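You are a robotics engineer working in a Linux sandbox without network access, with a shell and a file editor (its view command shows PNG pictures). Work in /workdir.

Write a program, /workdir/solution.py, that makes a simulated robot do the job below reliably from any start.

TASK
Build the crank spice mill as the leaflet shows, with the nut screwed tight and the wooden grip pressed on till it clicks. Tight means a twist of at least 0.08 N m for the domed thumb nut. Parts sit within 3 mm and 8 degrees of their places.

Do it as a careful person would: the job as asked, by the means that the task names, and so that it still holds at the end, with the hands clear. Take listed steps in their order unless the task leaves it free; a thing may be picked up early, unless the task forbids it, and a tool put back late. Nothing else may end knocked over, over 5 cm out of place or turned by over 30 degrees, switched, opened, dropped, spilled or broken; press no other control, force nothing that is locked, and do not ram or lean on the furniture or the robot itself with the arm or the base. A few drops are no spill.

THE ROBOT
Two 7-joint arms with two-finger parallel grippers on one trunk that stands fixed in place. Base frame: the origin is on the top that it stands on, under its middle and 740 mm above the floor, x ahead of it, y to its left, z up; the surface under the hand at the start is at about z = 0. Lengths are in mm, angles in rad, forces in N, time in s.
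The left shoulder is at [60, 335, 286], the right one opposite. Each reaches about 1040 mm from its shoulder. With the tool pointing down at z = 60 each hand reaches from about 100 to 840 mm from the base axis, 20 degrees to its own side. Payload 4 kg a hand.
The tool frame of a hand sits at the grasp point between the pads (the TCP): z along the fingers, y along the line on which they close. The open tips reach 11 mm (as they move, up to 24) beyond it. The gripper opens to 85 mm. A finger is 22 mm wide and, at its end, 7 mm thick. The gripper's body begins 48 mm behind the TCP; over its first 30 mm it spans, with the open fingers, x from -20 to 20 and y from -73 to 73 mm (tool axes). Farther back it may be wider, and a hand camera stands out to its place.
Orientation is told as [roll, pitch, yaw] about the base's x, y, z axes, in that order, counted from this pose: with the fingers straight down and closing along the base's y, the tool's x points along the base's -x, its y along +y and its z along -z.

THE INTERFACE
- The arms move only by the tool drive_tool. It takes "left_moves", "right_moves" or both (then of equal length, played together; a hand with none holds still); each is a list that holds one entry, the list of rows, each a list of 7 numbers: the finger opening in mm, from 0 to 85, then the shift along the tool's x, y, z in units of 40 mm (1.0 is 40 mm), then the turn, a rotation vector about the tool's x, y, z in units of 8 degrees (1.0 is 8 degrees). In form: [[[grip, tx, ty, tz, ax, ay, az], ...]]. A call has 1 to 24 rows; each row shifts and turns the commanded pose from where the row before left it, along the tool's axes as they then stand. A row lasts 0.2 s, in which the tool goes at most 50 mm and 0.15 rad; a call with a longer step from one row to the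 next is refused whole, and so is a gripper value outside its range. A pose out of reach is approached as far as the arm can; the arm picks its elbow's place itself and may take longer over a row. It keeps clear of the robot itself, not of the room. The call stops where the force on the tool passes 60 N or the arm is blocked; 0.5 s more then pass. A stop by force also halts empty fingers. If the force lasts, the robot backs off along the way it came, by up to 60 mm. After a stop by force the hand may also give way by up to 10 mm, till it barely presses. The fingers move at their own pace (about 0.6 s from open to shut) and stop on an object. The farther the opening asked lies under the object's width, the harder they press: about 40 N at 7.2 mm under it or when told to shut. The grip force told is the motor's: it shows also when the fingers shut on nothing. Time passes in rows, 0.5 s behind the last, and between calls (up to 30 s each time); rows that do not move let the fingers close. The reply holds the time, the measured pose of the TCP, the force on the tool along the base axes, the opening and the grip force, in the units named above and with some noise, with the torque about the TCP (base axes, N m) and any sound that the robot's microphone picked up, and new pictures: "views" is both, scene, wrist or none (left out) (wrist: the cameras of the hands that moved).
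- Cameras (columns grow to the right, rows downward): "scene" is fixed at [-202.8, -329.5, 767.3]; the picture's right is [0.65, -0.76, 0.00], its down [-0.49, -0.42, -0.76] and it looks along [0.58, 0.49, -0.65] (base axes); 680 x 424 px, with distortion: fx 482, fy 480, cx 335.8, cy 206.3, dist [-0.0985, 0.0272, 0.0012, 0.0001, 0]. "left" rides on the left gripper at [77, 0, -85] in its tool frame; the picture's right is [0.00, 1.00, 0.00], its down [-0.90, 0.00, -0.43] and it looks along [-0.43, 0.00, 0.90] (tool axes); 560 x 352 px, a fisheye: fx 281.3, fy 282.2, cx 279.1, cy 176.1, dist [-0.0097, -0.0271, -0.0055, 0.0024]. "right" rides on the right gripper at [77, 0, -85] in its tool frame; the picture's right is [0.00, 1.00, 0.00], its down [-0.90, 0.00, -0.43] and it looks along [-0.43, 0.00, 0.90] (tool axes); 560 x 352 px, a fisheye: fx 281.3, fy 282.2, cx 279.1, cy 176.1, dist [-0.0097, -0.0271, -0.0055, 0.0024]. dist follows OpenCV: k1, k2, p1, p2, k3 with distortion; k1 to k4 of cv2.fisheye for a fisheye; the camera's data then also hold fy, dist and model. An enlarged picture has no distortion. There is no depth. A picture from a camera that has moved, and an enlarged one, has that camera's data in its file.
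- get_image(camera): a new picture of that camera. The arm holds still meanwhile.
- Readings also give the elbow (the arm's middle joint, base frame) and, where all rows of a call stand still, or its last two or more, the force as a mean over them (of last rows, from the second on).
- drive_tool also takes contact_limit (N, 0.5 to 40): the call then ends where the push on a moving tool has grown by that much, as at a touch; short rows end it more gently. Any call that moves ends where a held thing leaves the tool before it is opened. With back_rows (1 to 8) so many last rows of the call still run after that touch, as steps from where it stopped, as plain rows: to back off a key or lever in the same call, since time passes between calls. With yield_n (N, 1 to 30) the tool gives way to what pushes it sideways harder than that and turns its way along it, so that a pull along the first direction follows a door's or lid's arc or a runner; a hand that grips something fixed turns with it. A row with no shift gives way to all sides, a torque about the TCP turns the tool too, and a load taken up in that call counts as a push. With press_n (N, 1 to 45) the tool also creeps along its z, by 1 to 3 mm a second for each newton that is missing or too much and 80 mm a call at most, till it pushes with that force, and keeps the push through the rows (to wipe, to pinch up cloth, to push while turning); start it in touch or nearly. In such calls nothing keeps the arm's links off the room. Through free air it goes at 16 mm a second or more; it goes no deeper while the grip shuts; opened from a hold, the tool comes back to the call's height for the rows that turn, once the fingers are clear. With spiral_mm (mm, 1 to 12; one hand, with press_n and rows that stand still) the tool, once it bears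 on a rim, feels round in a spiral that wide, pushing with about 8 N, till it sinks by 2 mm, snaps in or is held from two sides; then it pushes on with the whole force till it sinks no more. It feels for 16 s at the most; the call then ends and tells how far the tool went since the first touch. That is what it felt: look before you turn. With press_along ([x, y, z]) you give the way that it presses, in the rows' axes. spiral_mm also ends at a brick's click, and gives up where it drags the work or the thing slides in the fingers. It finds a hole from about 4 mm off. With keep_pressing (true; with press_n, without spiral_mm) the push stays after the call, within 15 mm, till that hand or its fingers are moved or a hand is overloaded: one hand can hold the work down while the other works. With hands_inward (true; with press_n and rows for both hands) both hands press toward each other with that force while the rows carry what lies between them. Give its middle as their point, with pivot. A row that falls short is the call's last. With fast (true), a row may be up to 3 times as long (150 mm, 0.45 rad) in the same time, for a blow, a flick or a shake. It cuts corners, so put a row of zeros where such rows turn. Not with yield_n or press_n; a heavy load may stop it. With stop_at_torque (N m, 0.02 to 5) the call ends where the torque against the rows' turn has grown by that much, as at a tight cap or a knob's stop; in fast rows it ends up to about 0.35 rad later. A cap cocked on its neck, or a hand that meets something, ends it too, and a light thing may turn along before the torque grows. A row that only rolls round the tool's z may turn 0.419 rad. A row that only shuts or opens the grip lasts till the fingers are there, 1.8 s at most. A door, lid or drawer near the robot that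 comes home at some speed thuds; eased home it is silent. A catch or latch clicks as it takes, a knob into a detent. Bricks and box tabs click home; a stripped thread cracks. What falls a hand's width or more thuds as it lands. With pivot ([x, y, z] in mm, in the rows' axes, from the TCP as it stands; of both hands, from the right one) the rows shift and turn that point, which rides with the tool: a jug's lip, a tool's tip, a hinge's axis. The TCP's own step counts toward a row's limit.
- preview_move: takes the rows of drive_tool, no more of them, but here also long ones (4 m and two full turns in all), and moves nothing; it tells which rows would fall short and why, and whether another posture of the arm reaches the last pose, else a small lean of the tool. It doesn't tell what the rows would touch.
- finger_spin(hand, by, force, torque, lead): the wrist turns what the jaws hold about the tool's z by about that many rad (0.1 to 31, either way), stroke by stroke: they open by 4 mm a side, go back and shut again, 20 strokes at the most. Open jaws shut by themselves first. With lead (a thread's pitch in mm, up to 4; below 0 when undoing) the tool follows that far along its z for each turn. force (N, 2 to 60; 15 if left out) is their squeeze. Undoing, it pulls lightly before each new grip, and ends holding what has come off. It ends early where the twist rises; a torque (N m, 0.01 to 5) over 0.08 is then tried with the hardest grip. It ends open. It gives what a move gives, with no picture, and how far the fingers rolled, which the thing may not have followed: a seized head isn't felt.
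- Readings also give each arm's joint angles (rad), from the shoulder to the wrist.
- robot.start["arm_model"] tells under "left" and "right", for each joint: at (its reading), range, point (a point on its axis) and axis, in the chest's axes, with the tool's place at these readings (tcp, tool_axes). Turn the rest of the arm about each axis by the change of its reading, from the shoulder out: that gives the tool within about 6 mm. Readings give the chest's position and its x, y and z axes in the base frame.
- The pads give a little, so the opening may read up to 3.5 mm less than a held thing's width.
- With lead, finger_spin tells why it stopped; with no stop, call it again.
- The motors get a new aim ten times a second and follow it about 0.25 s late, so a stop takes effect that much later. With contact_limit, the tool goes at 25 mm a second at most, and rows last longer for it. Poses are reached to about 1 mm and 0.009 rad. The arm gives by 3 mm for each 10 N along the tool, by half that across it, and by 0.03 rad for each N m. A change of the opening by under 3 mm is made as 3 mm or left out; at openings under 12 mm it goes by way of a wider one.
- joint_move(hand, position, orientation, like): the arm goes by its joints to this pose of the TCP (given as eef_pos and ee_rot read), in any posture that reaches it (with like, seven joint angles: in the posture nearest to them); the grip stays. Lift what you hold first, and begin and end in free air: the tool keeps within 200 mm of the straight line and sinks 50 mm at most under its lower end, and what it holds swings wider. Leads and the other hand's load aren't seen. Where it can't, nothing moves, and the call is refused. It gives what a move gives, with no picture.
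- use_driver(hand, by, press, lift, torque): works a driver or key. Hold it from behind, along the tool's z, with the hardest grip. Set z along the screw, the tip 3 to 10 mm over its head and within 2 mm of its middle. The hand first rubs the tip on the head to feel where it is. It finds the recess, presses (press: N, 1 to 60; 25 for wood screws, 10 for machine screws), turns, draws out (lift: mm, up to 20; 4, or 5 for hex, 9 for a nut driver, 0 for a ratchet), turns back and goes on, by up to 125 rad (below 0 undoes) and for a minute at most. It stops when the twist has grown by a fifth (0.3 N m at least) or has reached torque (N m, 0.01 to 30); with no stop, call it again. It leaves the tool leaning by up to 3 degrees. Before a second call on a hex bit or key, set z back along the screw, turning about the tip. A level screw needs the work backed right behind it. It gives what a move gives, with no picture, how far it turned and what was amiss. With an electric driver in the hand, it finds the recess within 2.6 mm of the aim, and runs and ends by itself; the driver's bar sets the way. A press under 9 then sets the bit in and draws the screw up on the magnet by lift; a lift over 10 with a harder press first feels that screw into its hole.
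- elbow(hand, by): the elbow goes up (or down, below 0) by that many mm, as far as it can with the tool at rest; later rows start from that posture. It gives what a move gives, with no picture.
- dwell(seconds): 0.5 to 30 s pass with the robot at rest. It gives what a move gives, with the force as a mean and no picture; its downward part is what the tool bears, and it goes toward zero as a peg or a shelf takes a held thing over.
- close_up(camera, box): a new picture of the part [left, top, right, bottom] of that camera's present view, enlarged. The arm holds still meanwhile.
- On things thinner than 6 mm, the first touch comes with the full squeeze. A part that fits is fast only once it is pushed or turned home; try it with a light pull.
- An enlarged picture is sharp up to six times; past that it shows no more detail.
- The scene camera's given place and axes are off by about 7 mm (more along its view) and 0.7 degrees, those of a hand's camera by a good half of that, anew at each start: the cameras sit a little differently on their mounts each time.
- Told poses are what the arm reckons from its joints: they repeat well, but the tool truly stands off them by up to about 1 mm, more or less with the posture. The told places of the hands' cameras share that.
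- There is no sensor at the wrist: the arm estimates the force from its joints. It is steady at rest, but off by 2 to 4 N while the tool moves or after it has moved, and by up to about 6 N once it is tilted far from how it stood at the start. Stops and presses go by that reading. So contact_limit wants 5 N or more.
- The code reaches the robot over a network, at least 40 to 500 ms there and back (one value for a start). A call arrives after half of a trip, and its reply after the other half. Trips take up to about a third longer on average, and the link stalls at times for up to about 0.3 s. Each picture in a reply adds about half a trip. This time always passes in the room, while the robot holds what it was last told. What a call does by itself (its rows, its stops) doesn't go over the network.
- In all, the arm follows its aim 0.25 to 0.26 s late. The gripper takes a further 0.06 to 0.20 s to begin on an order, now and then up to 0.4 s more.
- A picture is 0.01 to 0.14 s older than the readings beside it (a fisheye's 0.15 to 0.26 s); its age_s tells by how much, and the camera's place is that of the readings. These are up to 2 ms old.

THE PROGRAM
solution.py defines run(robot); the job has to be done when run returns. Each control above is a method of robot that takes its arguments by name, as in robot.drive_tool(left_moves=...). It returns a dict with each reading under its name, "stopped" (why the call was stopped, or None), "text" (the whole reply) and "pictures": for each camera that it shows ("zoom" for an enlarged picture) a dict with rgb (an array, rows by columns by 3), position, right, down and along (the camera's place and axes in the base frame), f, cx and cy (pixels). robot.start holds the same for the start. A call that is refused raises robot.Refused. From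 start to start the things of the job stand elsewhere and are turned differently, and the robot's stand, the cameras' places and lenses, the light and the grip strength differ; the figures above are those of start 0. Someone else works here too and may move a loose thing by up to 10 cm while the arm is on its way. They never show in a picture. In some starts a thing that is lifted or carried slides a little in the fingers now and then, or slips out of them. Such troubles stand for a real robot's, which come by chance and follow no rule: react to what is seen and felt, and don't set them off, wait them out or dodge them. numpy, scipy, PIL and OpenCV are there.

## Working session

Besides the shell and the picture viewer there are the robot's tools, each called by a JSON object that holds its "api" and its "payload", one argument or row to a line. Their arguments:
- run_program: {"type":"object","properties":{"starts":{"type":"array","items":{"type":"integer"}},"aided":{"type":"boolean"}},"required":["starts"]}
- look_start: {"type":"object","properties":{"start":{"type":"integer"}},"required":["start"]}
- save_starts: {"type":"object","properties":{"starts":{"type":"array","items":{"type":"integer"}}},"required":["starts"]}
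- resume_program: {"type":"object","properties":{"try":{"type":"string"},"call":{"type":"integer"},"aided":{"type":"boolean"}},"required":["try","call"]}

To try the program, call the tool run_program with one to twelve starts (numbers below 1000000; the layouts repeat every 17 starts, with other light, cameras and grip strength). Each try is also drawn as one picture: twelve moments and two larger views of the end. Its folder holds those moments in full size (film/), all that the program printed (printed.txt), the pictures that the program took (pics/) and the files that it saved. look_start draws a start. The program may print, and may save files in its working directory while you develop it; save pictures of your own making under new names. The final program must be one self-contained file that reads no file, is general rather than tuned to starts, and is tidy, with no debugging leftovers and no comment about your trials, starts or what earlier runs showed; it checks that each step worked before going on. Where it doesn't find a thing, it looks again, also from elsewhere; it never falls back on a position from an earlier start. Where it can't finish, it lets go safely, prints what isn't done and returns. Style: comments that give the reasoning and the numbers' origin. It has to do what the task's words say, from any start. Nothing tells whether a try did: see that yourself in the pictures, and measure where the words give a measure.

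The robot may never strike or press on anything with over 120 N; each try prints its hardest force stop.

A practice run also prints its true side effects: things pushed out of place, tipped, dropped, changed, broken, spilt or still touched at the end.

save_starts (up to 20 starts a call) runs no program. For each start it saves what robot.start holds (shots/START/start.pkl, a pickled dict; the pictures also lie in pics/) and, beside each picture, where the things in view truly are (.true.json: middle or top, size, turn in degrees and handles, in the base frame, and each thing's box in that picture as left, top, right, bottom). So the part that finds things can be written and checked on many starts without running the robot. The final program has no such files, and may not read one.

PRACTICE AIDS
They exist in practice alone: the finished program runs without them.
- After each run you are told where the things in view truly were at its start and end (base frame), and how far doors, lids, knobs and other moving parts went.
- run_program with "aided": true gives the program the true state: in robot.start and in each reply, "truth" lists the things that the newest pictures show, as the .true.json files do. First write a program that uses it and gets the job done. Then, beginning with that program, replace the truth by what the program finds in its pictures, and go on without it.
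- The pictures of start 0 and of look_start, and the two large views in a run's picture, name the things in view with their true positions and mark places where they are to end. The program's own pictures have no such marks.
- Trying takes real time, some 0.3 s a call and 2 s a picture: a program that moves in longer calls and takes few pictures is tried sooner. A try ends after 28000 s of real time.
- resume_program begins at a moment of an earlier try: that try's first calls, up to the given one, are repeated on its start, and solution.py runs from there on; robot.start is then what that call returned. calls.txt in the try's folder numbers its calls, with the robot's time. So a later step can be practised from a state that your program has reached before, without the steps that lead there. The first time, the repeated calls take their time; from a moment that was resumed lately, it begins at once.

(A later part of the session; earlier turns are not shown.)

```bash
cd /workdir; cat dev/p9c_handler.py
```

```text
# ======================================================================================
# Taking things up and setting them down
# ======================================================================================

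TOUCH = 6.0  # N; the force reading wanders by up to 4 N in a move
PAD = 11.0  # half a pad's width; things are held that far in from the fingertips as well
LEANS = (0, -0.25, 0.25, -0.45, 0.45, -0.65, 0.65)
# The yaws and leans at which a turned part that lies on its side is taken from above. With
# the first two it can be stood up, as the camera clears the bench both before and after.
FROM_ABOVE = ((0, -0.72), (np.pi, 0.85), (0, -1.2), (np.pi, 1.2), (0, -1.57), (np.pi, 1.57),
              (0, -1.9), (np.pi, 1.9))
RESTING = 1.5  # the cost of setting a thing down to take it anew, against strain and lean
# How wide a round thing is where it is pinched, and how far over its foot the fingertips
# end: that keeps them off what it will sit on.
PINCHES = {"ring burr": (52, 20.5), "cover": (24, 15.5), "collar": (18, 2.5),
           "setting ring": (35, 2), "nut": (23.3, 2), "grip": (27.8, 10)}
# How far a held thing may have slid along, and turned about, these axes: the level one in the
# pads' plane, the line on which they close, and the one along which its weight pulls.
SLIP = (1.0, 0.4, 3.0, 0.015, 0.1, 0.015)
RUN_UP = Box((-60, 60), (-195, 0), (6, 60))  # the room that the drawer needs before the body

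Grasp = collections.namedtuple("Grasp", "cost tool width")


def pinch(point, yaw, lean, width, cost=0.0):
    """A grasp with the pads' middle over a point and their lowest corner at its height."""
    axes = downward(yaw, lean)
    pad = np.add(point, PAD * (np.cos(lean) + abs(np.sin(lean))) * UP)
    return Grasp(cost + abs(lean), pose(axes, pad - (tip_reach(width) - PAD) * axes[:, 2]), width)


def grasps(name, toppled=False):
    """The ways to take a thing; the tool's poses are in the thing's frame."""
    if name == "hopper":  # wider than the jaws: pinch its rim, along the slope of its wall
        return [Grasp(0.0, pose(turn(np.cross(UP, outward) * 0.33) @ downward(yaw),
                                45 * outward + 47.2 * UP), 6.7)
                for yaw in circle(16)
                for outward in (level(yaw + np.pi / 2), level(yaw - np.pi / 2))]
    if name == "body":  # between the hole in its top and one of its sides
        return [Grasp(0.0, pose(downward(side + yaw), 35.6 * level(side) + 89 * UP), 34.5)
                for side in circle(4) for yaw in (-np.pi / 2, np.pi / 2)]
    if name == "drawer":  # just behind its front, as it goes in, or else where it balances
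        return [pinch([0, y, height], yaw, lean, 78, 0.1 * (y < 42) + 0.5 * (height > 8))
                for height in (8, 17)  # the higher grasps clear a tray's rim
                for lean in LEANS for y in (14, 28, 42) for yaw in (-np.pi / 2, np.pi / 2)]
    if name == "spindle" and toppled:  # by its shaft, where that is well off the bench
        return [pinch([0, 0, 62], yaw, lean, 8.0) for yaw, lean in FROM_ABOVE]
    if name == "spindle":  # by its square
        return [pinch([0, 0, 127], yaw, lean, 5.9) for yaw in circle(4) for lean in LEANS[:5]]
    if name == "crank":  # best by its eye, with its whole length in the camera's view
        found = [pinch([x, 0, height], yaw, lean, 11.6 if x else 17.8,
                       x / 100 + 0.15 * (bool(x) == bool(yaw)) + 0.2 * height)
                 for x in (0, 28, 44, 58) for yaw in (0, np.pi) for lean in LEANS
                 for height in (1.0, 2.5)]
        # Where it lies along a rim or rolled against one, it can be fetched out by its pin.
        return found + [pinch([PIN[0], 0, height], yaw, lean, 6.0, 0.6 + height / 20)
                        for yaw in (-np.pi / 2, np.pi / 2) for height in (7.5, 13)
                        for lean in ((-0.8, 0.8) if toppled else LEANS)]
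    width, height = PINCHES[name]
    return [pinch(height * UP, yaw, lean, width, RESTING * (abs(lean) > LYING))
            for yaw, lean in (FROM_ABOVE if toppled else itertools.product(circle(24), LEANS))]


def retreat(tool, opening, points):
    """The step back along the fingers that puts their tips 12 mm over these points, or so far
    short of them."""
    beyond = points - carry(tool, tip_reach(opening) * UP)
    over = (12 + beyond[:, 2].max()) / max(-tool[2, 2], 0.01)
    return pose(None, -min(over, 12 - np.min(beyond @ tool[:3, 2])) * UP)


def tightness(room):
    """The cost of working with so many mm to spare."""
    return np.inf if room < 1.0 else max(0.0, 8 - room) / 7


class Load:
    """A thing in a gripper. `hold` is its pose in the tool's frame."""

    def __init__(self, arm, name, home, view):
        self.arm, self.name, self.shape = arm, name, SHAPES[name]
        self.home, self.width = home, arm.width
        self.hold = self.taken = inverse(arm.pose) @ home
        # One picture tells distance poorly, but with much the same error each time. So later
        # fits are compared with this one, made while the thing still stands at a known height.
        self.seen = self.fitted(view)

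    @property
    def frame(self):
        return self.arm.pose @ self.hold

    def lost(self):
        return self.arm.width < self.width - 2.5

    def bounds(self):
        return Placed(self.shape.box, self.hold[:3, 3], self.hold[:3, :3])

    def fitted(self, view, drop=0.0, swing=0.0):
        """The fit, in the tool's frame, of the thing after a slide by about `drop` mm or a swing
        by about that angle. The hopper swings about its rim, the rest in the pads' plane."""
        closing = view.tool[:3, 1]
        across = unit(np.cross(closing, UP))
        axes = np.stack([across, closing, np.cross(across, closing)], axis=1)
        on_rim = self.name == "hopper"
        pads = carry(view.tool, (tip_reach(self.width) - PAD) * UP)
        start = (pose(turn(swing * (across if on_rim else closing)), pads - drop * axes[:, 2])
                 @ shifted(view.tool @ self.taken, -pads))
        found = fit(self.shape, start, [view], range(6), 1.5, axes=axes,
                    sway=np.multiply(SLIP, [1, 3, 1, 3, 1, 1] if on_rim else 1))
        found.frame = inverse(view.tool) @ found.frame
        return found

    def check(self):
        """Look whether the thing has slid in the fingers, and follow it if it has."""
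        view = self.arm.zoom(self.shape.surround(self.frame))
        found = self.fitted(view)
        # Edges that lie close together can pass for each other, so a slide has to fit better,
        # and a swing better still.
        swings = itertools.product((0, 3), (-0.2, -0.13, -0.07, 0.07, 0.13, 0.2))
        for margin, moves in ((0.08, [(drop, 0) for drop in range(-6, 22, 3)]), (0.13, swings)):
            other = max((self.fitted(view, *move) for move in moves), key=share_of)
            found = other if other.share > found.share + margin else found
        if found.share < 0.5 * self.seen.share:
            raise Trouble(f"the {self.name} doesn't show in the fingers as it did")
        before, after = (carry(each.frame, self.shape.cloud) for each in (self.seen, found))
        across = np.cross(after - before, unit(before - self.arm.mount[:3, 3]))
        slid = np.linalg.norm(across, axis=1).mean() > 0.5
        self.hold = found.frame @ inverse(self.seen.frame) @ self.taken if slid else self.taken


class Handler(Finder):
    """Picks things up so that they can be used, if need be by way of a rest on the bench."""

    def __init__(self, robot):
        super().__init__(robot)
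        self.site = None  # the body's pose for the building
        self.tried = []  # the grasps of the present step, as (arm, the tool's pose)

    def seating(self, arm, name, hold, width):
        """The cost of putting a thing that is held so in its place, and its poses on the way."""
        raise NotImplementedError

    def loose(self):
        """The things that may be moved out of the way; the spindle needs its socket."""
        return [name for name in self.places
                if name not in ("spindle", "body", *FURNITURE, *self.built)]

    def reaching(self, arm, tool):
        """The cost of taking something with the tool there: near, upright grasps are best, and
        one that has just been tried gives way to others."""
        if arm.strain(tool) > STRAIN_LIMIT:
            return np.inf
        gaps = [gap(tool, earlier) for other, earlier in self.tried if other is arm]
        return (arm.effort(tool) + 2 * max(0, angle_between(tool[:3, 2], -UP) - 0.7)
                + sum(0.6 if angle < 0.4 else 0.2 for distance, angle in gaps if distance < 50))

    def plan(self, name, for_use, without=()):
        """The best (arm, grasp, opening) for a thing, or None."""
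        frame, best = self.places[name], (np.inf, None)
        toppled = tilt(frame) > LYING
        obstacles = {arm: self.obstacles(arm, (name, *without)) for arm in self.rig.arms}
        options = [(grasp.cost + self.reaching(arm, frame @ grasp.tool), arm, grasp)
                   for arm in self.rig.arms for grasp in grasps(name, toppled)]
        for cost, arm, grasp in sorted(options, key=cost_of):
            if cost >= best[0]:
                break
            tool = frame @ grasp.tool
            lack = max(0, 0.6 - self.headroom(gripper(grasp.width), tool))
            if lack > 9 * toppled:  # a toppled thing may be taken nearer to the pads' edges
                continue
            tool = shifted(tool, lack * UP)
            grasp = grasp._replace(tool=inverse(frame) @ tool)
            squeeze, opening = min(
                (extra + tightness(self.clearance(gripper(opening) + gripper(grasp.width)[4:],
                                                  tool, obstacles[arm])), opening)
                for spare, extra in ((15, 0), (7, 0.2))
                for opening in [min(WIDE_OPEN, grasp.width + spare)])
            before = tool @ retreat(tool, opening, carry(frame, SHAPES[name].cloud))
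            cost += (squeeze + 0.5 * max(0, arm.strain(shifted(tool, 80 * UP)) - 0.5)
                     + tightness(self.clearance(gripper(WIDE_OPEN), before, obstacles[arm])))
            if for_use and cost < best[0]:
                cost += min(RESTING * (1 + len(self.tried)),
                            self.seating(arm, name, inverse(grasp.tool), grasp.width)[0])
            if cost < best[0]:
                best = cost, (arm, grasp, opening)
        return best[1]

    def blocker(self, name, plan):
        """The loose thing that lies on this one or leaves no room for the fingers, if any."""
        shape, frame = SHAPES[name], self.places[name]
        loose = [other for other in self.loose() if other != name]
        for other in loose if name in PINCHES else ():
            points = carry(self.places[other], SHAPES[other].cloud) - carry(frame, shape.middle)
            if np.any(np.linalg.norm(points[points[:, 2] > 0, :2], axis=1) < shape.high[0] - 1):
                return other
        if plan is None:
            for other in sorted(loose, key=lambda other: gap(frame, self.places[other])[0])[:2]:
                if self.plan(name, False, [other]):
                    return other
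            raise Trouble(f"no hand can get at the {name}")
        return None

    def pick(self, name, for_use=True):
        """Take a thing up, and return the arm that holds it."""
        if name not in self.places:
            self.seek(name)
        plan = self.plan(name, for_use)
        if plan:  # measure it with the camera of the hand that takes it, and from the same side
            self.locate(name, plan[0], heading(-(self.places[name] @ plan[1].tool)[:3, 0]))
        else:
            self.locate(name)
        plan = self.plan(name, for_use)
        blocker = self.blocker(name, plan)
        if blocker and for_use:
            self.set_down(self.pick(blocker, False))
            return self.pick(name)
        if plan is None:
            raise Trouble(f"no hand can get at the {name}")
        arm, grasp, opening = plan
        self.tried.append((arm, self.places[name] @ grasp.tool))
        self.grasp(name, arm, grasp, opening)
        arm.go(shifted(arm.aim, 25 * UP), step=8)
        return arm

    def grasp(self, name, arm, grasp, opening):
        shape = SHAPES[name]

        def glance(frame, doubt, free=SLIDE):
            view = arm.zoom(shape.surround(frame))
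            found = fit(shape, frame, [view], free, doubt, self.bench.neighbours(name, frame),
                        sway=(3, 3, 1.5, 0.1, 0.1, 0.1))
            if found.share < 0.7 * SIGHTED:
                raise Trouble(f"the {name} is not where it was measured")
            return found.frame, view

        tool = self.places[name] @ grasp.tool
        back = retreat(tool, opening, carry(self.places[name], shape.cloud))
        self.travel(arm, tool @ back, opening)
        self.places[name], _ = glance(self.places[name], 2.0)
        tool = self.places[name] @ grasp.tool
        arm.go(tool @ back, rest=1)
        arm.settle(tool @ back, within=0.6)
        if arm.drive(arm.aim @ inverse(back), step=4, contact_limit=TOUCH + 2, rest=1):
            arm.go(arm.aim @ back, step=10)
            raise Trouble(f"the fingers met something on their way down to the {name}")
        arm.settle(tool, within=0.4)
        arm.jaws(grasp.width - 8 if name == "drawer" else 0)
        try:
            if not -3.5 < arm.width - grasp.width < 2.5:
                raise Trouble(f"the jaws shut to {arm.width:.1f} mm on the {name}")
            free = {"crank": range(6), "spindle": SLIDE + TILT, "drawer": SLIDE + SWIVEL,
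                    "body": SLIDE + SWIVEL}.get(name, SLIDE)
            free = range(6) if tilt(self.places[name]) > ASKEW else free
            frame, view = glance(arm.pose @ inverse(grasp.tool), 1.5, free)
        except Trouble:
            arm.jaws(opening)
            arm.go(arm.aim @ back, step=10)
            raise
        arm.load = Load(arm, name, frame, view)
        del self.places[name]

    def lower(self, arm, by, step=2.5):
        """Go straight down till a touch. True if there was one."""
        stopped = arm.drive(shifted(arm.aim, -by * UP), step=step, contact_limit=TOUCH, rest=2)
        self.still_held(arm)
        return bool(stopped)

    def still_held(self, arm):
        if arm.load and arm.load.lost():
            raise Trouble(f"the {arm.load.name} has slipped out of the fingers")

    def release(self, arm):
        """Let go, and draw the fingers back along themselves till they are clear of the thing."""
        load, frame = arm.load, arm.load.frame
        arm.jaws(load.width + 11)
        self.places[load.name], arm.load = frame, None
        arm.go(arm.aim @ retreat(arm.aim, arm.opening, carry(frame, load.shape.cloud)),
               step=10, rest=2)

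    def resting_place(self, arm, takers):
        """A free place from which one of these arms easily takes the held thing again. What
        can't be stood up as it is held is laid down with room for a grasp that allows it."""
        load, best = arm.load, (np.inf, None)
        stances = [] if load.name == "spindle" else [pose()]  # it stands only in its socket
        if tilt(load.home) > ASKEW:
            stances += [shifted(stance, -3 * UP) for stance in toppled_stances(load.name)[:1]]
        if not stances:
            return load.home
        body, obstacles = self.places["body"], self.obstacles(arm)
        if load.name != "drawer" and "drawer" not in self.built:
            obstacles = np.vstack([obstacles, carry(self.site, RUN_UP.surface(15.0))])
        blocks, outline = gripper(min(WIDE_OPEN, load.width + 11)), [load.shape.box]

        def standing_up(frame):
            tools = [frame @ grasp.tool for grasp in grasps(load.name, True)[:2]]
            return 2 * RESTING + min(
                min(self.reaching(taker, tool) for taker in takers)
                + tightness(self.clearance(gripper(60), tool, obstacles) - 10) for tool in tools)

        ahead = body[:3, 3] - [170, 0, 0]
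        spots = [np.array([x, body[1, 3] + aside, 0]) for x in range(150, 451, 30)
                 for aside in range(-330, 331, 30)]
        costs = [np.linalg.norm(spot - ahead) / 600 + min(
            taker.effort(pose(downward(taker.easy_yaw(spot)), spot + 25 * UP))
            for taker in takers) for spot in spots]
        options = sorted(zip(costs, spots), key=cost_of)
        for stance, (cost, spot) in itertools.product(stances, options):
            lying, centring = tilt(stance) > LYING, carry(stance, load.shape.middle) * [-1, -1, 0]
            for yaw in circle(12) if cost + 0.3 + 2 * RESTING * lying < best[0] else ():
                frame = (pose(about_z(yaw), spot + self.bench.floor(spot) * UP)
                         @ shifted(stance, centring))
                tool = frame @ inverse(load.hold)
                total = cost + self.reaching(arm, tool)
                if total < best[0] and self.headroom(blocks, tool) > -1:
                    total += tightness(min(self.clearance(outline, frame, obstacles) - 20,
                                           self.clearance(blocks, tool, obstacles)))
                    total += standing_up(frame) if lying and total < best[0] else 0
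                    best = min(best, (total, frame), key=cost_of)
        if best[1] is None:
            raise Trouble(f"there is no room to set the {load.name} down")
        return best[1]

    def set_down(self, arm, takers=()):
        name, frame = arm.load.name, self.resting_place(arm, takers or self.rig.arms)
        hover = shifted(frame, 20 * UP)
        self.travel(arm, hover @ inverse(arm.load.hold))
        arm.load.check()
        arm.go(hover @ inverse(arm.load.hold), rest=1)
        self.lower(arm, 21)
        self.release(arm)
        self.places[name] = frame  # one that has touched early by a corner has settled since

    def fetch(self, name):
        """Get a thing into a hand that can put it in its place. Returns that arm."""
        for _ in range(4):
            arm = next((arm for arm in self.rig.arms if arm.load), None) or self.pick(name)
            load = arm.load
            # What lay askew is measured better once it has been stood up, if it can stand.
            steady = tilt(load.home) < ASKEW or name in ("spindle", "crank")
            if (load.name == name and steady
                    and self.seating(arm, name, load.hold, load.width)[0] < np.inf):
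                return arm
            self.set_down(arm, [taker for taker in self.rig.arms if load.name == name and any(
                self.seating(taker, name, inverse(grasp.tool), grasp.width)[0] < 1
                for grasp in grasps(name)[:28])])
        raise Trouble(f"the {name} can't be taken in a way that suits its place")
```

```bash
cd /workdir; cat dev/p9d_builder.py
```

```text
# ======================================================================================
# Building the mill
# ======================================================================================

# The height of each part's foot on the mill, from the parts' sizes. The nut and the grip
# rest that high before they are driven home.
SEATS = {"ring burr": 68.0, "spindle": 51.0, "hopper": 86.0, "cover": 130.0, "collar": 156.0,
         "setting ring": 168.0, "crank": 178.0, "nut": 192.3, "grip": 185.3}
TIP_HEIGHT = SEATS["spindle"] + SPINDLE_TOP
# The height from which each part is let down: 4 mm over the first thing that it meets.
ENTRIES = (dict.fromkeys(SEATS, TIP_HEIGHT + 4)
           | {"ring burr": 90.0, "spindle": 103.0, "grip": 206.0})
TIGHT_CRANK, TIGHT_NUT = 178.8, 187.0  # the heights of their feet once the nut is tight
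# How far the fingers may lean on a part that is put in its place. Past 0.55 rad the camera
# looks nearly level, and tells too little of the distance; a toppled spindle leaves no choice.
MOST_LEAN = {"nut": 0.06, "drawer": 0.12, "spindle": np.pi}
DRAWER_HOME = pose(None, [0, -50, 12])  # in the body's frame
LYING_FLAT = 25.0  # how far out the drawer still lies flat; at 43 mm it tips
NOT_IN = 70.0  # a drawer that is farther out has caught on the mouth, and pushed the body away
PLINTH_REACH = 88.0  # from the body's axis to a corner of its plinth
FACING = -np.pi / 2  # the body's yaw with its mouth toward the robot
THREAD_PITCH = 0.8  # of M5
NUT_TORQUE = 0.15  # N m; about twice what counts as tight
STROKE = 2.0  # rad; well within the wrist's range
NUT_MISSED = 18.0  # jaws that are narrower than this have shut beside the nut
TRIES = 5  # for each step


def drawer_way(side):
    """The drawer's poses on its way in, in the body's frame. Its play, 1 mm to either side and
    2.5 mm in height, is no more than the error of measurement. So it comes down askew with its
    far end dipped till that lies on the plinth, puts one corner in well clear of the mouth's
    side, leans on that side (the light body gives way), straightens, and goes in as far as
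    the fingers beside it allow."""
    corner = ((36, -58, 25, 0.15), (36, -56, 15, 0.15), (36, -56, 12, 0.15), (36, -43, 12, 0.15),
              (40.5, -43, 12, 0.15), (41, -43, 12, 0), (40.5, -7, 12, 0))
    return [pose(about_z(side * askew) @ turn([-0.02, 0, 0]), [side * x, y, z])
            @ pose(None, [-side * 39, -86, 0]) for x, y, z, askew in corner]


class Builder(Handler):
    """The leaflet's steps."""

    def __init__(self, robot):
        super().__init__(robot)
        self.shaken = False  # whether the mill may have moved since it was measured

    @property
    def body(self):
        return self.places["body"]

    # ---------------------------------------------------------------- the body

    def stand_body(self):
        """Stand the body with its mouth toward the robot, where the drawer has room."""
        self.locate("body")
        sides = sorted((self.body @ pose(about_z(yaw)) for yaw in circle(4)),
                       key=lambda frame: -frame[0, 1])
        # The side that faces the leaflet can't be seen; it is the one if no other is.
        self.places["body"] = next((side for side in sides[:3] if self.shows_mouth(side)), sides[3])
        self.site, in_the_way = self.choose_site()
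        for name in in_the_way:
            self.set_down(self.pick(name, for_use=False))
        if self.site is not self.body:
            self.slide_body()
            self.locate("body")
            if not self.shows_mouth(self.body):
                raise Trouble("the body's mouth doesn't face the robot")
            distance, angle = gap(self.body, self.site)
            if distance > 8 or angle > 0.1:
                raise Trouble("the body didn't get to its site")

    def choose_site(self):
        """Where to build, and the loose things that lie in the way there. Both hands work
        best about 400 mm ahead of the robot."""
        clouds = {name: carry(frame, SHAPES[name].cloud) for name, frame in self.places.items()
                  if name != "body"} | {"mast": MAST}
        loose = self.loose()

        def weigh(site, turning):
            rooms = {name: self.clearance([RUN_UP], site, cloud) for name, cloud in clouds.items()}
            for name, cloud in clouds.items() if turning else ():
                low = cloud[cloud[:, 2] < 90, :2] - site[:2, 3]
                rooms[name] = min(rooms[name], np.linalg.norm(low, axis=1).min() - PLINTH_REACH)
            in_the_way = [name for name in loose if rooms[name] < 3]
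            room = min(room for name, room in rooms.items() if name not in in_the_way)
            return tightness(room - 3) + len(in_the_way), site, in_the_way

        x, y = self.body[:2, 3]
        if 365 < x < 450 and abs(wrap(heading(self.body[:3, 0]) - FACING)) < 0.35:
            cost, site, in_the_way = weigh(self.body, False)
            if cost < 1:
                return site, in_the_way
        best = np.inf, None, None
        options = itertools.product(range(330, 451, 10), y + np.arange(-80, 81, 8), (0, -0.2, 0.2))
        for cost, place, askew in sorted(
                (np.hypot(ahead - x, aside - y) / 250 + abs(ahead - 400) / 80 + abs(askew),
                 (ahead, aside, 0), askew) for ahead, aside, askew in options):
            if cost < best[0]:
                extra, site, in_the_way = weigh(pose(about_z(FACING + askew), place), True)
                best = min(best, (cost + extra, site, in_the_way), key=cost_of)
        if best[1] is None:
            raise Trouble("there is no room to build")
        return best[1:]

    def slide_body(self):
        """Take the body by its top, slide it to its site and turn it there."""
        start, middle, best = self.body, self.site[:3, 3], (np.inf, None)
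        short = wrap(heading(self.site[:3, 0]) - heading(start[:3, 0]))
        spins = short, short - np.sign(short) * 2 * np.pi
        for arm, spin in itertools.product(self.rig.arms, spins):
            obstacles = self.obstacles(arm, ["body"])
            way = [start] + [pose(about_z(angle) @ start[:3, :3], middle)
                             for angle in np.linspace(0, spin, int(abs(spin) / 0.15) + 2)]
            for grasp in grasps("body"):
                tools = [frame @ grasp.tool for frame in way]
                cost = max(map(arm.strain, tools)) + 0.15 * abs(spin)
                if cost < best[0]:
                    cost += tightness(min(self.clearance(gripper(54), tool, obstacles)
                                          for tool in tools) - 5)
                    best = min(best, (cost, (arm, grasp, way)), key=cost_of)
        if best[1] is None:
            raise Trouble("no hand can turn the body")
        arm, grasp, way = best[1]
        self.grasp("body", arm, grasp, 54)
        try:
            arm.go(*(frame @ inverse(arm.load.hold) for frame in way[1:]),
                   step=8, turn_step=0.08, rest=2)
        finally:
            self.release(arm)

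    # ---------------------------------------------------------------- the hands' roles

    @property
    def driver(self):
        """The arm that drives the nut: the right one, on whose side the small parts lie, as far
        as it works at ease over the mill. That is up to 565 mm from its shoulder."""
        near = np.hypot(*(self.site[:3, 3] - self.rig.right.shoulder)[:2]) < 565
        return self.rig.right if near else self.rig.left

    @property
    def helper(self):
        return self.rig.other(self.driver)

    def sideways(self, bearing, radius, height, roll=0.0):
        """A level hand that points at the mill's axis; unrolled, its camera is on top."""
        return pose(downward(bearing + np.pi, -np.pi / 2) @ about_z(roll),
                    self.body[:3, 3] + radius * level(bearing) + height * UP)

    def crank_bearing(self):
        """Where the crank has to point for the helping hand to get at it."""
        helper = self.helper
        side = np.sign(helper.shoulder[1]) * np.pi / 2

        def cost(bearing):
            fork = max(helper.strain(self.sideways(bearing, radius, 177))
                       for radius in (88, FORK_CLEAR))
            pliers = min(helper.strain(self.sideways(bearing, 89, 196, roll))
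                         for roll in (-np.pi / 2, np.pi / 2))
            return max(fork, pliers) + 0.3 * abs(bearing - side)
        return min(side + np.arange(-0.3, 0.31, 0.1), key=cost)

    def seating(self, arm, name, hold, width):
        if np.pi - tilt(hold) > MOST_LEAN.get(name, 0.55):
            return np.inf, None
        if name == "drawer":
            if carry(inverse(hold), 0 * UP)[1] > 20:  # the fingers would stop it too far out
                return np.inf, None
            ways = [[self.body @ stop for stop in drawer_way(side)] for side in (-1, 1)]
        else:
            if name == "nut" and arm is not self.driver:
                return np.inf, None
            if name == "crank" and abs(hold[1, 1]) < np.cos(0.09):  # held by its pin, or askew
                return np.inf, None
            place = carry(self.places["crank"], PIN) if name == "grip" else self.body[:3, 3]
            ways = [[pose(about_z(yaw), [*place[:2], height])
                     for height in (ENTRIES[name] + 6, SEATS[name])] for yaw in circle(24)]
            if name == "crank":  # the square may stand at any turn; it is turned on afterwards
                stops = (-0.8, ENTRIES[name]), (0.8, ENTRIES[name]), (0, SEATS[name])
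                ways = [[pose(about_z(self.crank_bearing() + aside), place + height * UP)
                         for aside, height in stops]]
        obstacles, best = self.obstacles(arm, [name]), (np.inf, None)
        blocks = gripper(min(WIDE_OPEN, width + 11))
        options = []
        for way in ways:
            tools = [frame @ inverse(hold) for frame in way]
            roll = abs(arm.posture(tools[0])[0][6])
            options.append((max(map(arm.strain, tools)), roll, tools, way))
        for strain, roll, tools, way in sorted(options, key=lambda option: option[:2]):
            cost = strain + 0.05 * roll
            if strain < STRAIN_LIMIT and cost < best[0]:
                cost += tightness(min(self.clearance(blocks, tool, obstacles) for tool in tools))
                best = min(best, (cost, way), key=cost_of)
        return best

    # ---------------------------------------------------------------- the drawer

    def slide_drawer_in(self):
        if "drawer" not in self.built:
            self.enter_drawer()
        out = self.sight_drawer()
        if out > NOT_IN:
            self.withdraw_drawer()
            raise Trouble("the drawer didn't go into the mouth")
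        if out > 1.0:
            self.push_drawer(out)
            out = self.sight_drawer()
            if out > 1.5:
                raise Trouble(f"the drawer still stands out by {out:.1f} mm")

    def enter_drawer(self):
        self.sight_mill()
        arm = self.fetch("drawer")
        load = arm.load
        way = self.seating(arm, "drawer", load.hold, load.width)[1]
        self.travel(arm, way[0] @ inverse(load.hold))
        # The body is too light for a catch to be felt, so look again at the last moment.
        for _ in range(2):
            load.check()
            before = way[1] @ inverse(load.hold)
            arm.go(before, step=5, rest=1)
        arm.settle(before)
        stops = [arm.aim @ inverse(before) @ stop @ inverse(load.hold) for stop in way[2:]]
        if arm.drive(*np.repeat(stops, 3, axis=0), step=3, turn_step=0.03, contact_limit=TOUCH + 3):
            self.still_held(arm)
            arm.go(shifted(arm.aim, (before - arm.aim)[:3, 3]), step=5)
            raise Trouble("the drawer catches on the body's mouth")
        self.lower(arm, 1.0)
        self.release(arm)
        self.built.append("drawer")

    def withdraw_drawer(self):
        plan = self.plan("drawer", for_use=False)
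        if plan is None:
            raise Trouble("no hand can get at the drawer")
        self.grasp("drawer", *plan)
        self.built.remove("drawer")
        arm = plan[0]
        arm.go(shifted(arm.aim, self.body[:3, :3] @ [0, -30, 2]), step=5)

    def sight_drawer(self):
        """Measure how far the drawer stands out of the body. Half in, it may have tipped over
        the plinth's edge as far as its play allows."""
        self.locate("body")
        self.site, self.shaken = self.body, False
        front = carry(self.body, [0, -88, 32])
        view = self.look(None, front, 75, 200, heading(self.body[:3, 1]), 0.4)
        starts = [self.body @ pose(turn([droop, 0, 0]), [0, -62, 12]) @ pose(None, [0, 12 - out, 0])
                  for out in range(0, 91, 6) for droop in (0, 0.12)[:1 + (out > 30)]]
        found = max((fit(SHAPES["drawer"], start, [view], SLIDE + SWIVEL, 3.0,
                         [(SHAPES["body"], self.body)], self.body[:3, :3], (2, 20, 0, 0, 0, 0.03))
                     for start in starts), key=share_of)
        if found.share < SIGHTED:
            self.built.remove("drawer")
            raise Trouble("the drawer doesn't show in the body")
        self.places["drawer"] = found.frame
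        return -carry(inverse(self.body @ DRAWER_HOME), found.frame[:3, 3])[1]

    def at_knob(self, yaw, middle, farther):
        """The tool's pose with the pads so much farther out than the middle of the drawer's
        knob, which is told in the frame of the drawer at home."""
        place = middle + [0, -farther, tip_reach(0) - 9]
        return self.body @ DRAWER_HOME @ pose(downward(yaw), place)

    def push_drawer(self, out):
        """Push on the knob's end with the side of the shut fingers: a drawer that is held
        binds, and takes the body along. The body is too light to be felt, so the push goes by
        measure, 1.5 mm past home."""
        def pusher(yaw, out):
            return self.at_knob(yaw, KNOB_MIDDLE, 5 + PAD + out)

        def cost(option):
            arm, yaw = option
            obstacles = self.obstacles(arm, ["drawer"])
            return max(arm.effort(tool) + tightness(self.clearance(gripper(32), tool, obstacles))
                       for tool in (pusher(yaw, out), pusher(yaw, 0)))

        arm, yaw = min(itertools.product(self.rig.arms, (-np.pi / 2, np.pi / 2)), key=cost)
        if out > LYING_FLAT + 6:
            self.level_drawer(arm, yaw)
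            arm.go(pusher(yaw, LYING_FLAT + 10), step=8, rest=1)
            arm.jaws(0)
        else:
            self.travel(arm, pusher(yaw, out + 10), 0)
        if not arm.drive(pusher(yaw, -1.5), step=3, contact_limit=TOUCH + 4, rest=2):
            arm.settle(pusher(yaw, -1.5), within=0.4)
        arm.go(pusher(yaw, 14), step=8)

    def level_drawer(self, arm, yaw):
        """A drawer that hangs over the plinth's edge jams when it is pushed. Lift it by its
        knob, and bring it in till it lies flat. The pads reach 5 mm farther out than the knob's
< truncated lines 294-315 >
...name not in without]
        return parts + [(arm.load.shape, arm.load.frame)] if arm.load else parts

    def note_fall(self, name):
        self.built.remove(name)
        self.bench.upset.add(name)

    def sight_mill(self):
        if self.shaken:
            self.locate("body")
            self.shaken = False

    def sight_body(self, arm):
        """Measure the body with the camera that has just measured the held part."""
        view = arm.zoom(carry(self.body, square(54, 40, 86).corners))
        found = fit(SHAPES["body"], self.body, [view], SLIDE + SWIVEL, 2.0, self.screens(arm),
                    sway=(2, 2, 2, 0.03, 0.03, 0.03))
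        if found.share < SIGHTED:
            raise Trouble("the body doesn't show where it stood")
        self.note("body", found.frame)

    def sight_entry(self, arm, seat):
        """Measure what the held part has to go onto. Returns the part's pose over that."""
        name = arm.load.name
        if name in ("ring burr", "spindle", "hopper"):
            self.sight_body(arm)
            place = self.body[:3, 3]
        elif name == "grip":
            crank = self.places["crank"]
            view = arm.zoom(ball(carry(crank, PIN - 10 * UP), 25))
            found = fit(CRANK_END, crank, [view], SLIDE, 2.5, self.screens(arm, "crank"))
            if found.share < SIGHTED:
                raise Trouble("the crank's pin doesn't show where it should")
            place = carry(found.frame, PIN)
        else:
            view = arm.zoom(ball(carry(self.places["spindle"], 134 * UP), 22))
            tip = fit_tip(self.places["spindle"], view, self.screens(arm, "spindle")).frame
            self.places["spindle"], place = tip, tip[:3, 3]
            if name == "crank":
                yaw = heading(seat[:3, 0])
                seat = pose(about_z(yaw + wrap(heading(tip[:3, 0]) - yaw, np.pi / 2)))
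        return pose(seat[:3, :3], [*place[:2], ENTRIES[name]])

    def sink(self, arm, height, step, slack, pushes=3):
        """Lower the held part to a height, give or take the slack. A part that has met a
        chamfer slides in at a further push; if it stays caught, lift it off again."""
        load = arm.load
        for _ in range(pushes):
            self.lower(arm, load.frame[2, 3] - height + slack - 1.5, step)
            if load.frame[2, 3] < height + slack:
                return
        short = load.frame[2, 3] - SEATS[load.name]
        arm.go(shifted(arm.aim, (ENTRIES[load.name] + 6 - load.frame[2, 3]) * UP), step=8)
        raise Trouble(f"the {load.name} catches {short:.1f} mm over its seat")

    def put_on(self, name):
        """Bring a part to its seat. Returns the arm, which still holds it."""
        self.sight_mill()
        arm = self.fetch(name)
        load = arm.load
        seat = self.seating(arm, name, load.hold, load.width)[1][-1]
        # First wait beyond the place, so that the camera sees that past the part.
        over = pose(seat[:3, :3], [*seat[:2, 3], ENTRIES[name] + 6]) @ inverse(load.hold)
        beyond = {"crank": 16, "hopper": 0, "spindle": 25}.get(name, load.shape.high[0] + 6)
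        aside = [-beyond, 0, 0]
        if name == "crank" and load.hold[0, 0] > 0:  # its arm lies between its eye and the camera
            aside = [load.hold[0, 3] - 25, 20, 0]
        self.travel(arm, shifted(over, about_z(heading(over[:3, 0])) @ aside))
        load.check()
        entry = self.sight_entry(arm, seat)
        tool = entry @ inverse(load.hold)
        arm.go(shifted(tool, 6 * UP), tool, step=15, rest=1)
        arm.settle(tool)
        # The stops on the way, with the step down to each: the hand is set right again
        # wherever a close fit begins.
        axis = pose(entry[:3, :3], self.body[:3, 3])
        stops = {"spindle": [(entry, 64, 3)], "hopper": [(entry, 101, 5)],
                 "cover": [(entry, 178, 1.5), (axis, 139, 3)], "collar": [(entry, 176, 1.5)],
                 "setting ring": [(entry, 176, 1.5)], "crank": [(entry, 190, 1.5)]}.get(name, [])
        for under, height, step in stops:
            self.sink(arm, height, step, 1.5)
            arm.settle(upright(under, height) @ inverse(load.hold))
        if name == "grip":  # on the pin's tip it would bend the crank down by 9 mm at each push
            self.sink(arm, SEATS[name] - 1, 1.2, 2.0, pushes=1)
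        else:  # nothing that a part could catch on lies less than 5 mm over its seat
            self.sink(arm, SEATS[name], 0.8 if name == "crank" else 1.2, 3.5)
        if name == "crank":
            self.turn_on_axis(arm, wrap(heading(seat[:3, 0]) - heading(entry[:3, 0])), 1.0)
        return arm

    def turn_on_axis(self, arm, spin, lift=0.0):
        """Turn a held part that sits on the spindle, with that in the middle of its play."""
        held = arm.load.frame
        start = upright(pose(held[:3, :3], self.body[:3, 3]), held[2, 3] + lift)
        way = [start @ pose(about_z(angle)) @ inverse(arm.load.hold)
               for angle in np.linspace(0, spin, int(abs(spin) / 0.1) + 2)]
        arm.go(*way, rest=2)
        arm.settle(way[-1], within=0.5)

    def stack(self, name):
        """Put a part on the mill and let go of it."""
        arm = self.put_on(name)
        self.release(arm)
        self.places[name] = pose(about_z(heading(self.places[name][:3, 0])),
                                 self.body[:3, 3] + SEATS[name] * UP)
        self.built.append(name)

    # ---------------------------------------------------------------- nut and grip

    def sight_crank(self, tight):
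        """Measure where the crank points and how it hangs. Returns its bearing."""
        self.sight_mill()
        arm = self.helper if self.driver.load else self.driver
        crank = self.places["crank"]
        # It turns freely, so a wider look follows if it isn't where it was.
        for radius, swings in ((65, (0, -0.1, 0.1)), (100, np.arange(-0.8, 0.81, 0.1))):
            middle = carry(crank, [105 - radius, 0, 8])
            views = [self.look(arm, middle, radius, 100 + radius, arm.easy_yaw(middle) + roll, 0.45)
                     for roll in (-0.7, 0.7)]
            starts = [upright(crank, crank[2, 3]) @ pose(about_z(swing) @ turn([0, droop, 0]))
                      for swing in swings for droop in (0.02, 0.15)]
            screens = self.screens(arm, "crank")
            found = max((fit(SHAPES["crank"], start, views, range(6), 3.0, screens,
                             sway=(3, 3, 3, 0.1, 0.1, 0.2)) for start in starts), key=share_of)
            if found.share >= SIGHTED:
                break
        else:
            raise Trouble("the crank doesn't show on the spindle")
        frame = found.frame
        if tight:  # the pictures tell its distance to 1 mm only; the nut fixes its height better
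            sight = np.mean([view.camera[:3, 3] for view in views], axis=0) - middle
            frame = shifted(frame, sight / sight[2] * (TIGHT_CRANK - frame[2, 3]))
        if "grip" in self.built:
            self.places["grip"] = frame @ inverse(crank) @ self.places["grip"]
        self.places["crank"] = frame
        return heading(frame[:3, 0])

    def screw_nut_on(self):
        """One hand turns the nut, while the other's open fingers keep the crank from turning."""
        driver, helper = self.driver, self.helper
        bearing = self.sight_crank(tight=False)
        if "nut" in self.built and not self.inspect("nut", self.places["nut"], driver):
            self.note_fall("nut")
        if "nut" in self.built:
            self.take_nut(driver, 0.0)
        else:
            self.put_on("nut")
            self.built.append("nut")
        self.places["nut"], driver.load, driver.needed = driver.load.frame, None, True
        fork, away = (self.sideways(bearing, radius, 177) for radius in (88, FORK_CLEAR))
        try:
            self.travel(helper, away, 40)
            helper.go(fork, step=10, rest=1)
            helper.settle(fork, within=0.5)
            helper.jaws(17)
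            tight = self.tighten(driver)
        finally:
            if driver.width > NUT_MISSED:  # beside the nut, they would push the mill over
                driver.jaws(PINCHES["nut"][0] + 11)
        driver.go(shifted(driver.aim, 35 * UP), step=10)
        driver.needed = False
        helper.jaws(40)
        helper.go(away, step=10)
        if not tight:
            raise Trouble("the nut didn't get tight")
        self.places["nut"][2, 3] = TIGHT_NUT
        self.shaken = True  # the strokes walk the light mill by 2 or 3 mm

    def tighten(self, arm):
        """Spin the nut down. True once it has stood the torque twice running. Left to itself,
        finger_spin may make strokes that swing the elbow out and drag the light mill about; so
        each call is one short stroke, and the open hand is set back on the axis after it."""
        start, rolled, stops = self.places["nut"][2, 3], 0.0, 0
        over = arm.pose[2, 3] - start
        while stops < 2 and rolled < 70:  # 5.3 mm of thread take about 42 rad
            reply = self.rig.call("finger_spin", hand=arm.side, by=STROKE, force=15,
                                  torque=NUT_TORQUE, lead=THREAD_PITCH)
            rolled += max(1.0, reply["fingers rolled"])
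            stops = stops + 1 if "torque" in (reply["stopped"] or "") else 0
            height = max(TIGHT_NUT, start - THREAD_PITCH * rolled / (2 * np.pi))
            self.places["nut"] = pose(None, self.body[:3, 3] + height * UP)
            arm.aim, arm.opening = arm.pose, arm.width
            if arm.width < NUT_MISSED:
                return False
            back = [pose(tool[:3, :3], self.body[:3, 3] + (height + over) * UP)
                    for tool in arm.roll_to(STROKE / 2)]
            arm.go(*back, rest=1)
            arm.settle(back[-1], within=0.6, tries=3)
        return stops == 2

    def take_nut(self, arm, spin):
        """Grip the nut on the spindle from above, with room in the wrist for a turn."""
        width, height = PINCHES["nut"]
        self.places["nut"] = pose(None, self.places["nut"][:3, 3])
        yaw = arm.easy_yaw(self.body[:3, 3]) - spin / 2
        self.grasp("nut", arm, pinch(height * UP, yaw, 0.0, width), width + 15)

    def press_grip_on(self):
        """Set the grip on the pin. Pressing on it would bend the crank and tip the mill, so
        the helping hand then squeezes grip and crank together, like pliers."""
        self.sight_crank(tight=True)
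        if "grip" not in self.built:
            self.rig.snapped = False
            self.release(self.put_on("grip"))
            self.built.append("grip")
        helper = self.helper
        bearing = heading(self.places["grip"][:3, 3] - self.body[:3, 3])
        # The grip's top is 33 mm over its foot, and the crank's underside 7 mm under that.
        middle = self.places["grip"][2, 3] + (33 - 7) / 2
        roll = min((-np.pi / 2, np.pi / 2),
                   key=lambda roll: helper.strain(self.sideways(bearing, 89, middle, roll)))
        upright, away, pliers = (self.sideways(bearing, radius, middle, angle) for radius, angle
                                 in ((FORK_CLEAR, 0), (FORK_CLEAR, roll), (89, roll)))
        self.travel(helper, upright, 66)
        helper.go(away, rest=1)
        helper.settle(away, within=0.6)
        met = helper.drive(helper.aim @ inverse(away) @ pliers, step=5,
                           contact_limit=TOUCH + 2, rest=1)
        squeezed = helper.width
        if not met:
            helper.settle(pliers, within=0.6)
            helper.jaws(0)
            helper.drive(helper.aim, rest=5)
            squeezed = helper.width
            helper.jaws(66)
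        helper.go(away, step=10)
        helper.go(upright)
        if squeezed < 32:  # crank and grip are 39 mm high together, crank and pin 24
            self.note_fall("grip")
            raise Trouble("the grip is not on its pin")
        if not self.rig.snapped:
            raise Trouble("the grip didn't click")

    def point_crank(self):
        """Turn the crank by the nut, the way that tightens it, to where the leaflet shows it,
        and set the spindle in the middle of its play."""
        arm, bearing = self.driver, self.sight_crank(tight=True)
        spin = wrap(heading(self.body[:3, 0]) - bearing + np.pi - 0.3) - np.pi + 0.3
        self.take_nut(arm, spin)
        held = arm.load.frame
        self.turn_on_axis(arm, spin)
        for name in ("crank", "grip"):
            self.places[name] = arm.load.frame @ inverse(held) @ self.places[name]
        self.release(arm)
        off = wrap(self.sight_crank(tight=True) - heading(self.body[:3, 0]))
        if abs(off) > 0.06:
            raise Trouble(f"the crank points {np.degrees(off):.0f} degrees aside")

    # ---------------------------------------------------------------- the whole job

    def attempt(self, step):
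        """Try a step till it works. True if it did."""
        self.tried.clear()
        for count in range(TRIES):
            try:
                if count:
                    self.recover()
                for arm in self.rig.arms:  # a hold that has failed twice is given up
                    if count == 2 and arm.load and arm.load.name != "spindle":
                        self.set_down(arm)
                step()
                return True
            except Trouble as trouble:
                print(f"trouble: {trouble}")
                self.shaken = True
        return False

    def build(self):
        """Returns the steps that aren't done."""
        steps = {"look over the bench": self.survey, "stand the body ready": self.stand_body,
                 "slide the drawer in": self.slide_drawer_in}
        for name in list(SEATS)[:-2]:
            steps[f"put the {name} on"] = functools.partial(self.stack, name)
        steps |= {"screw the nut tight": self.screw_nut_on, "press the grip on": self.press_grip_on,
                  "point the crank": self.point_crank}
        undone = list(steps)
        while undone and self.attempt(steps[undone[0]]):
            print(f"done: {undone.pop(0)}")
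        return undone

    def let_go(self, arm):
        """Set down what a hand holds: on a free place, or else on whatever lies under it."""
        if arm.load and not self.attempt(lambda: arm.load and self.set_down(arm)) and arm.load:
            self.lower(arm, arm.load.frame[2, 3])
            self.release(arm)

    def finish(self, complete):
        """Leave the hands empty and clear of the work."""
        if not complete:
            self.attempt(self.recover)
            for arm in self.rig.arms:
                self.attempt(functools.partial(self.let_go, arm))
        for arm in self.parks:
            self.attempt(functools.partial(self.park, arm))


def run(robot):
    builder = Builder(robot)
    undone = builder.build()
    builder.finish(complete=not undone)
    print("not done: " + "; ".join(undone) if undone else "the mill is built")
```

```bash
cd /workdir; cat dev/p7_parts.py dev/mc.py; cat /tmp/why.py; cat /tmp/sub.py
```

```text
# ======================================================================================
# The things on the bench. All sizes were measured in enlarged pictures. A thing's frame
# stands in the middle of its foot, with z up.
# ======================================================================================

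def square(half, low, high):
    return Box((-half, half), (-half, half), (low, high))


def rod(radius, low, high, chamfer=0.0):
    top = [(radius, high - chamfer), (radius - chamfer, high)] if chamfer else [(radius, high)]
    return Lathe([(0, low), (radius, low), *top, (0, high)])


def washer(radius, height):
    """A part that slides on the 8 mm shaft: a 9 mm hole and chamfers of 1 mm."""
    return Lathe([(4.5, 1), (5.5, 0), (radius - 1, 0), (radius, 1), (radius, height - 1),
                  (radius - 1, height), (5.5, height), (4.5, height - 1)])


def tray(width, rim, rests=()):
    """Of a tray only the rim and the rests show edges; its walls slope into its floor."""
    bars = [Box((-width / 2, width / 2), (side * 150, side * 147), (rim - 1.5, rim))
            for side in (-1, 1)]
    bars += [Box((side * width / 2, side * (width / 2 - 3)), (-150, 150), (rim - 1.5, rim))
             for side in (-1, 1)]
    blocks = [Box((x - 3.5, x + 3.5), (85, 116), (TRAY_FLOOR, 12.5)) for x in rests]
    return Shape(bars + blocks, spacing=8.0, grain=0.8)


TRAY_FLOOR = 4.0
TRAYS = ("burr tray", "crank tray")
FURNITURE = (*TRAYS, "leaflet")
SPINDLE_TOP = 146.6
PIN = np.array([78.0, 0.0, 24.0])  # the tip of the crank's pin
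CRANK_PIN = Placed(Lathe([(0, 5.7), (3, 5.7), (3, 22), (1.9, 24), (0, 24)]), [PIN[0], 0, 0])
SPINDLE_END = [square(2.95, 125.5, 135.8), rod(2.5, 135.8, SPINDLE_TOP, 1)]
KNOB = Lathe([(0, 7.6), (3.7, 7.6), (3.7, 16), (6, 16), (7.8, 18), (7.8, 24), (6, 26), (0, 26)])
KNOB_WIDTH, KNOB_MIDDLE = 15.6, np.array([0.0, -21.0, 20.0])  # in the drawer's frame
SHAPES = {
    # The drawer's mouth is on the body's -y side.
    "body": Shape([square(62, 0, 12), square(50, 12, 76), square(54, 76, 86)],
                  [rod(20.4, 76, 86), Box((-40, 40), (-50, 40), (12, 47.4)), square(40, 47.4, 76)],
                  spacing=3.0),
    # The drawer's frame stands at the back face of its front plate; it slides in along y.
    "drawer": Shape([Box((-39, 39), (0, 86), (0, 31.4)), Box((-43.8, 43.8), (-7.6, 0), (0, 38.8)),
                     Placed(KNOB, [0, 0, 20], turn([np.pi / 2, 0, 0]))],
                    [Box((-35.2, 35.2), (0, 82), (4, 31.4))], spacing=3.0, grain=0.3),
    "ring burr": Shape([Lathe([(15, 0), (19.8, 0), (19.8, 18), (26, 18), (26, 29.2), (25.2, 30),
                               (15.8, 30), (15, 29.2)])]),
    "spindle": Shape([rod(3, 0, 10), Lathe([(0, 10), (13.3, 10), (13.3, 18), (5.5, 39), (0, 39)]),
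                      rod(4, 39, 125.5, 1), *SPINDLE_END]),
    "hopper": Shape([Lathe([(27, 0), (29.8, 0), (29.8, 11.5), (46, 39.5), (46, 49.2), (45.2, 50),
                            (43.7, 50), (43.7, 40), (27, 12)])], spacing=3.0),
    "cover": Shape([Lathe([(4.5, 0), (42, 0), (42, 6), (46, 6), (46, 8), (12, 14.2), (12, 25.2),
                           (11.2, 26), (5.3, 26), (4.5, 25.2)])], spacing=3.0),
    "collar": Shape([washer(9, 12)], spacing=1.0),
    "setting ring": Shape([washer(17.6, 10)], spacing=1.5, grain=0.25),
    # The crank's frame stands under its eye, with x toward the pin.
    "crank": Shape([square(8.9, 0, 8), Box((8.9, 85.8), (-5.8, 5.8), (0.3, 5.7)), CRANK_PIN],
                   [square(3.4, 0, 8)], spacing=1.5, grain=0.2),
    "nut": Shape([Lathe([(0, 0), (11.6, 0), (11.6, 11.5), (11.1, 12.5), (9, 17.3), (5, 20),
                         (0, 20)])], spacing=1.0, grain=0.25),
    "grip": Shape([Lathe([(0, 0), (8.8, 0), (13, 8.4), (14, 19.4), (13.1, 26.4), (8, 32),
                          (0, 33)])], spacing=1.5, grain=0.25),
    "burr tray": tray(230, 16),
    "crank tray": tray(200, 13, rests=(-19.5, 34.5)),
    # The leaflet's frame stands under the middle of its lower edge; it leans back along y.
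    "leaflet": Shape([Placed(Box((-210, 210), (0, 3), (0, 297)), [0, 0, 0], turn([-0.47, 0, 0]))],
                     spacing=10.0, grain=1.5),
}
# Two details that are measured by themselves, from close up.
TIP = Shape([rod(4, 100, 125.5, 1), *SPINDLE_END], spacing=0.6)
CRANK_END = Shape([Box((50, 85.8), (-5.8, 5.8), (0.3, 5.7)), CRANK_PIN], spacing=0.7)

# After what turn about its z a thing looks the same again. Those left out are round.
PERIODS = {"body": np.pi / 2, "drawer": 2 * np.pi, "crank": 2 * np.pi, "burr tray": np.pi,
           "crank tray": np.pi, "leaflet": np.pi}

# By what angle a turned part leans when it has toppled over, from the slope of its outline.
TOPPLED = {"ring burr": 1.5, "spindle": 1.655, "hopper": 1.18, "collar": 1.57,
           "setting ring": 1.57, "nut": 1.57, "grip": 1.48}

# Green less blue, in tones, as the least and the most. Steel measures 0.03 to 0.26, pale
# wood 0.29 to 0.45 and brass 0.40 to 0.83; the rest is room for the light's colour.
STEEL, WOOD, BRASS = (-0.15, 0.29), (0.22, 0.56), (0.33, 1.2)
HUES = {"drawer": WOOD, "grip": WOOD, "hopper": BRASS, "setting ring": BRASS, "nut": BRASS,
        "ring burr": STEEL, "cover": STEEL, "collar": STEEL, "crank": STEEL}
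# Green itself, in tones, for the dark crank: it measures 4.0 to 4.8, and a tray 4.9 to 5.6.
LIGHTEST = {"crank": 5.0}
"""python3 dev/mc.py n layout...: move each part at random just before its pick; is there a plan?"""
src=open('/workdir/dev/kin.py').read().split("if __name__")[0]; exec(src)
from scipy.spatial import cKDTree
N=int(sys.argv[1]); rng=np.random.default_rng(int(sys.argv[2])+int(os.environ.get('SEED',0))); ONLY=os.environ.get('ONLY'); R=[]
_pick=Handler.pick
def pick(s,name,for_use=True):
    if for_use and name not in W.setdefault('seen',set()) and name!='spindle' and (not ONLY or name in ONLY.split(',')):
        W['seen'].add(name); home=s.places[name]; sh=SHAPES[name]
        others=np.vstack([carry(F,SHAPES[n].cloud) for n,F in s.places.items() if n!=name]+s.pillars())
        others=others[others[:,2]<60]; tree=cKDTree(others[:,:2]); k=0
        for _ in range(400):
            F=shifted(home,rng.uniform(30,100)*level(rng.uniform(0,7)))
            if name=='crank': F=pose(about_z(heading(F[:3,0])),F[:3,3])
            pts=carry(F,sh.cloud); F[2,3]=s.bench.floor(pts.mean(0))
            if tree.query(pts[:,:2])[0].min()<float(os.environ.get('GAP',5)) or pts[:,0].min()<-30: continue
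            if any(np.linalg.norm(carry(P,SHAPES[n].middle)[:2]-pts.mean(0)[:2])<min(SHAPES[n].high[:2]) for n,P in s.places.items() if n not in (name,*FURNITURE)): continue
            s.places[name]=F; p=s.plan(name,True)
            try: b=s.blocker(name,p); res='blocker' if b else 'ok'
            except Trouble: res='NONE'
            if res=='ok':
                try: s.find_way; arm,g,o=p; res='ok' if s.seating(arm,name,inverse(g.tool),g.width)[0]<np.inf else 'regrasp'
                except Trouble: pass
            if s.vantage(s.viewer(carry(F,sh.middle),sh.reach+12,140+sh.reach,None,.3),carry(F,sh.middle),sh.reach+12,140+sh.reach,0,.3)[1] is None: res='NOVIEW'
            R.append((W['L'],name,res))
            if res in('NONE','NOVIEW'): _print('  ',W['L'],name,res,desc(F),'gap',round(tree.query(pts[:,:2])[0].min(),1),flush=True); pickle.dump(dict(places=dict(s.places),built=list(s.built),site=s.site,middle=s.middle,parks={a.side:p for a,p in s.parks.items()},name=name,L=W['L']),open(f'/tmp/mc_{W["L"]}_{name}_{k}.pkl','wb'))
            k+=1
            if k==N: break
        s.places[name]=home
    return _pick(s,name,for_use)
Handler.pick=pick
for L in sys.argv[2:]:
    def ch(T,b): W['L']=int(L)
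    _p=_print; dry(int(L),ch)
import collections
_print(sorted(collections.Counter((n,r) for _,n,r in R).items()))
src=open('/workdir/dev/kin.py').read().split("if __name__")[0]; exec(src)
for f in sys.argv[1:]:
    st=pickle.load(open(f,'rb')); r=Fake(pickle.load(open(f'/workdir/shots/{st["L"]}/start.pkl','rb'))); s=r.b=Builder(r)
    s.places.update(st['places']); s.built+=st['built']; s.site=st['site']; s.middle=st['middle']; s.parks={a:st['parks'][a.side] for a in s.rig.arms}
    name=st['name']; F=s.places[name]; _print(f,desc(F),'plan',(lambda p:p and (p[0].side,desc(p[1].tool),p[2]))(s.plan(name,True)))
    if os.environ.get('V'):
      rows=[]
      for arm in s.rig.arms:
        for g in grasps(name):
            tool=F@g.tool; stn=arm.strain(tool)
            cl={n:s.clearance(gripper(85)+gripper(g.width)[4:],tool,carry(P,SHAPES[n].cloud)) for n,P in s.places.items() if n!=name}|{'pillars':s.clearance(gripper(85),tool,np.vstack(s.pillars()))}
            n=min(cl,key=cl.get)
            if stn<1.1: rows.append((arm.side,desc(g.tool),round(stn,2),n,round(cl[n],1)))
      for x in rows[:int(os.environ['V'])]: _print('   ',*x)
import os
def sub(f,a,b,n=1):
    f=[x for x in os.listdir('/workdir/dev') if x.startswith(f)][0]; f='/workdir/dev/'+f
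    s=open(f).read(); assert s.count(a)>=1,(f,a); assert n==0 or s.count(a)==1,('many',f,a); open(f,'w').write(s.replace(a,b))

def block(f, first, after, new):
    f='/workdir/dev/'+[x for x in os.listdir('/workdir/dev') if x.startswith(f)][0]
    a=open(f).read(); i=a.index(first); j=a.index(after,i) if after else len(a)
    open(f,'w').write(a[:i]+new+a[j:])
```

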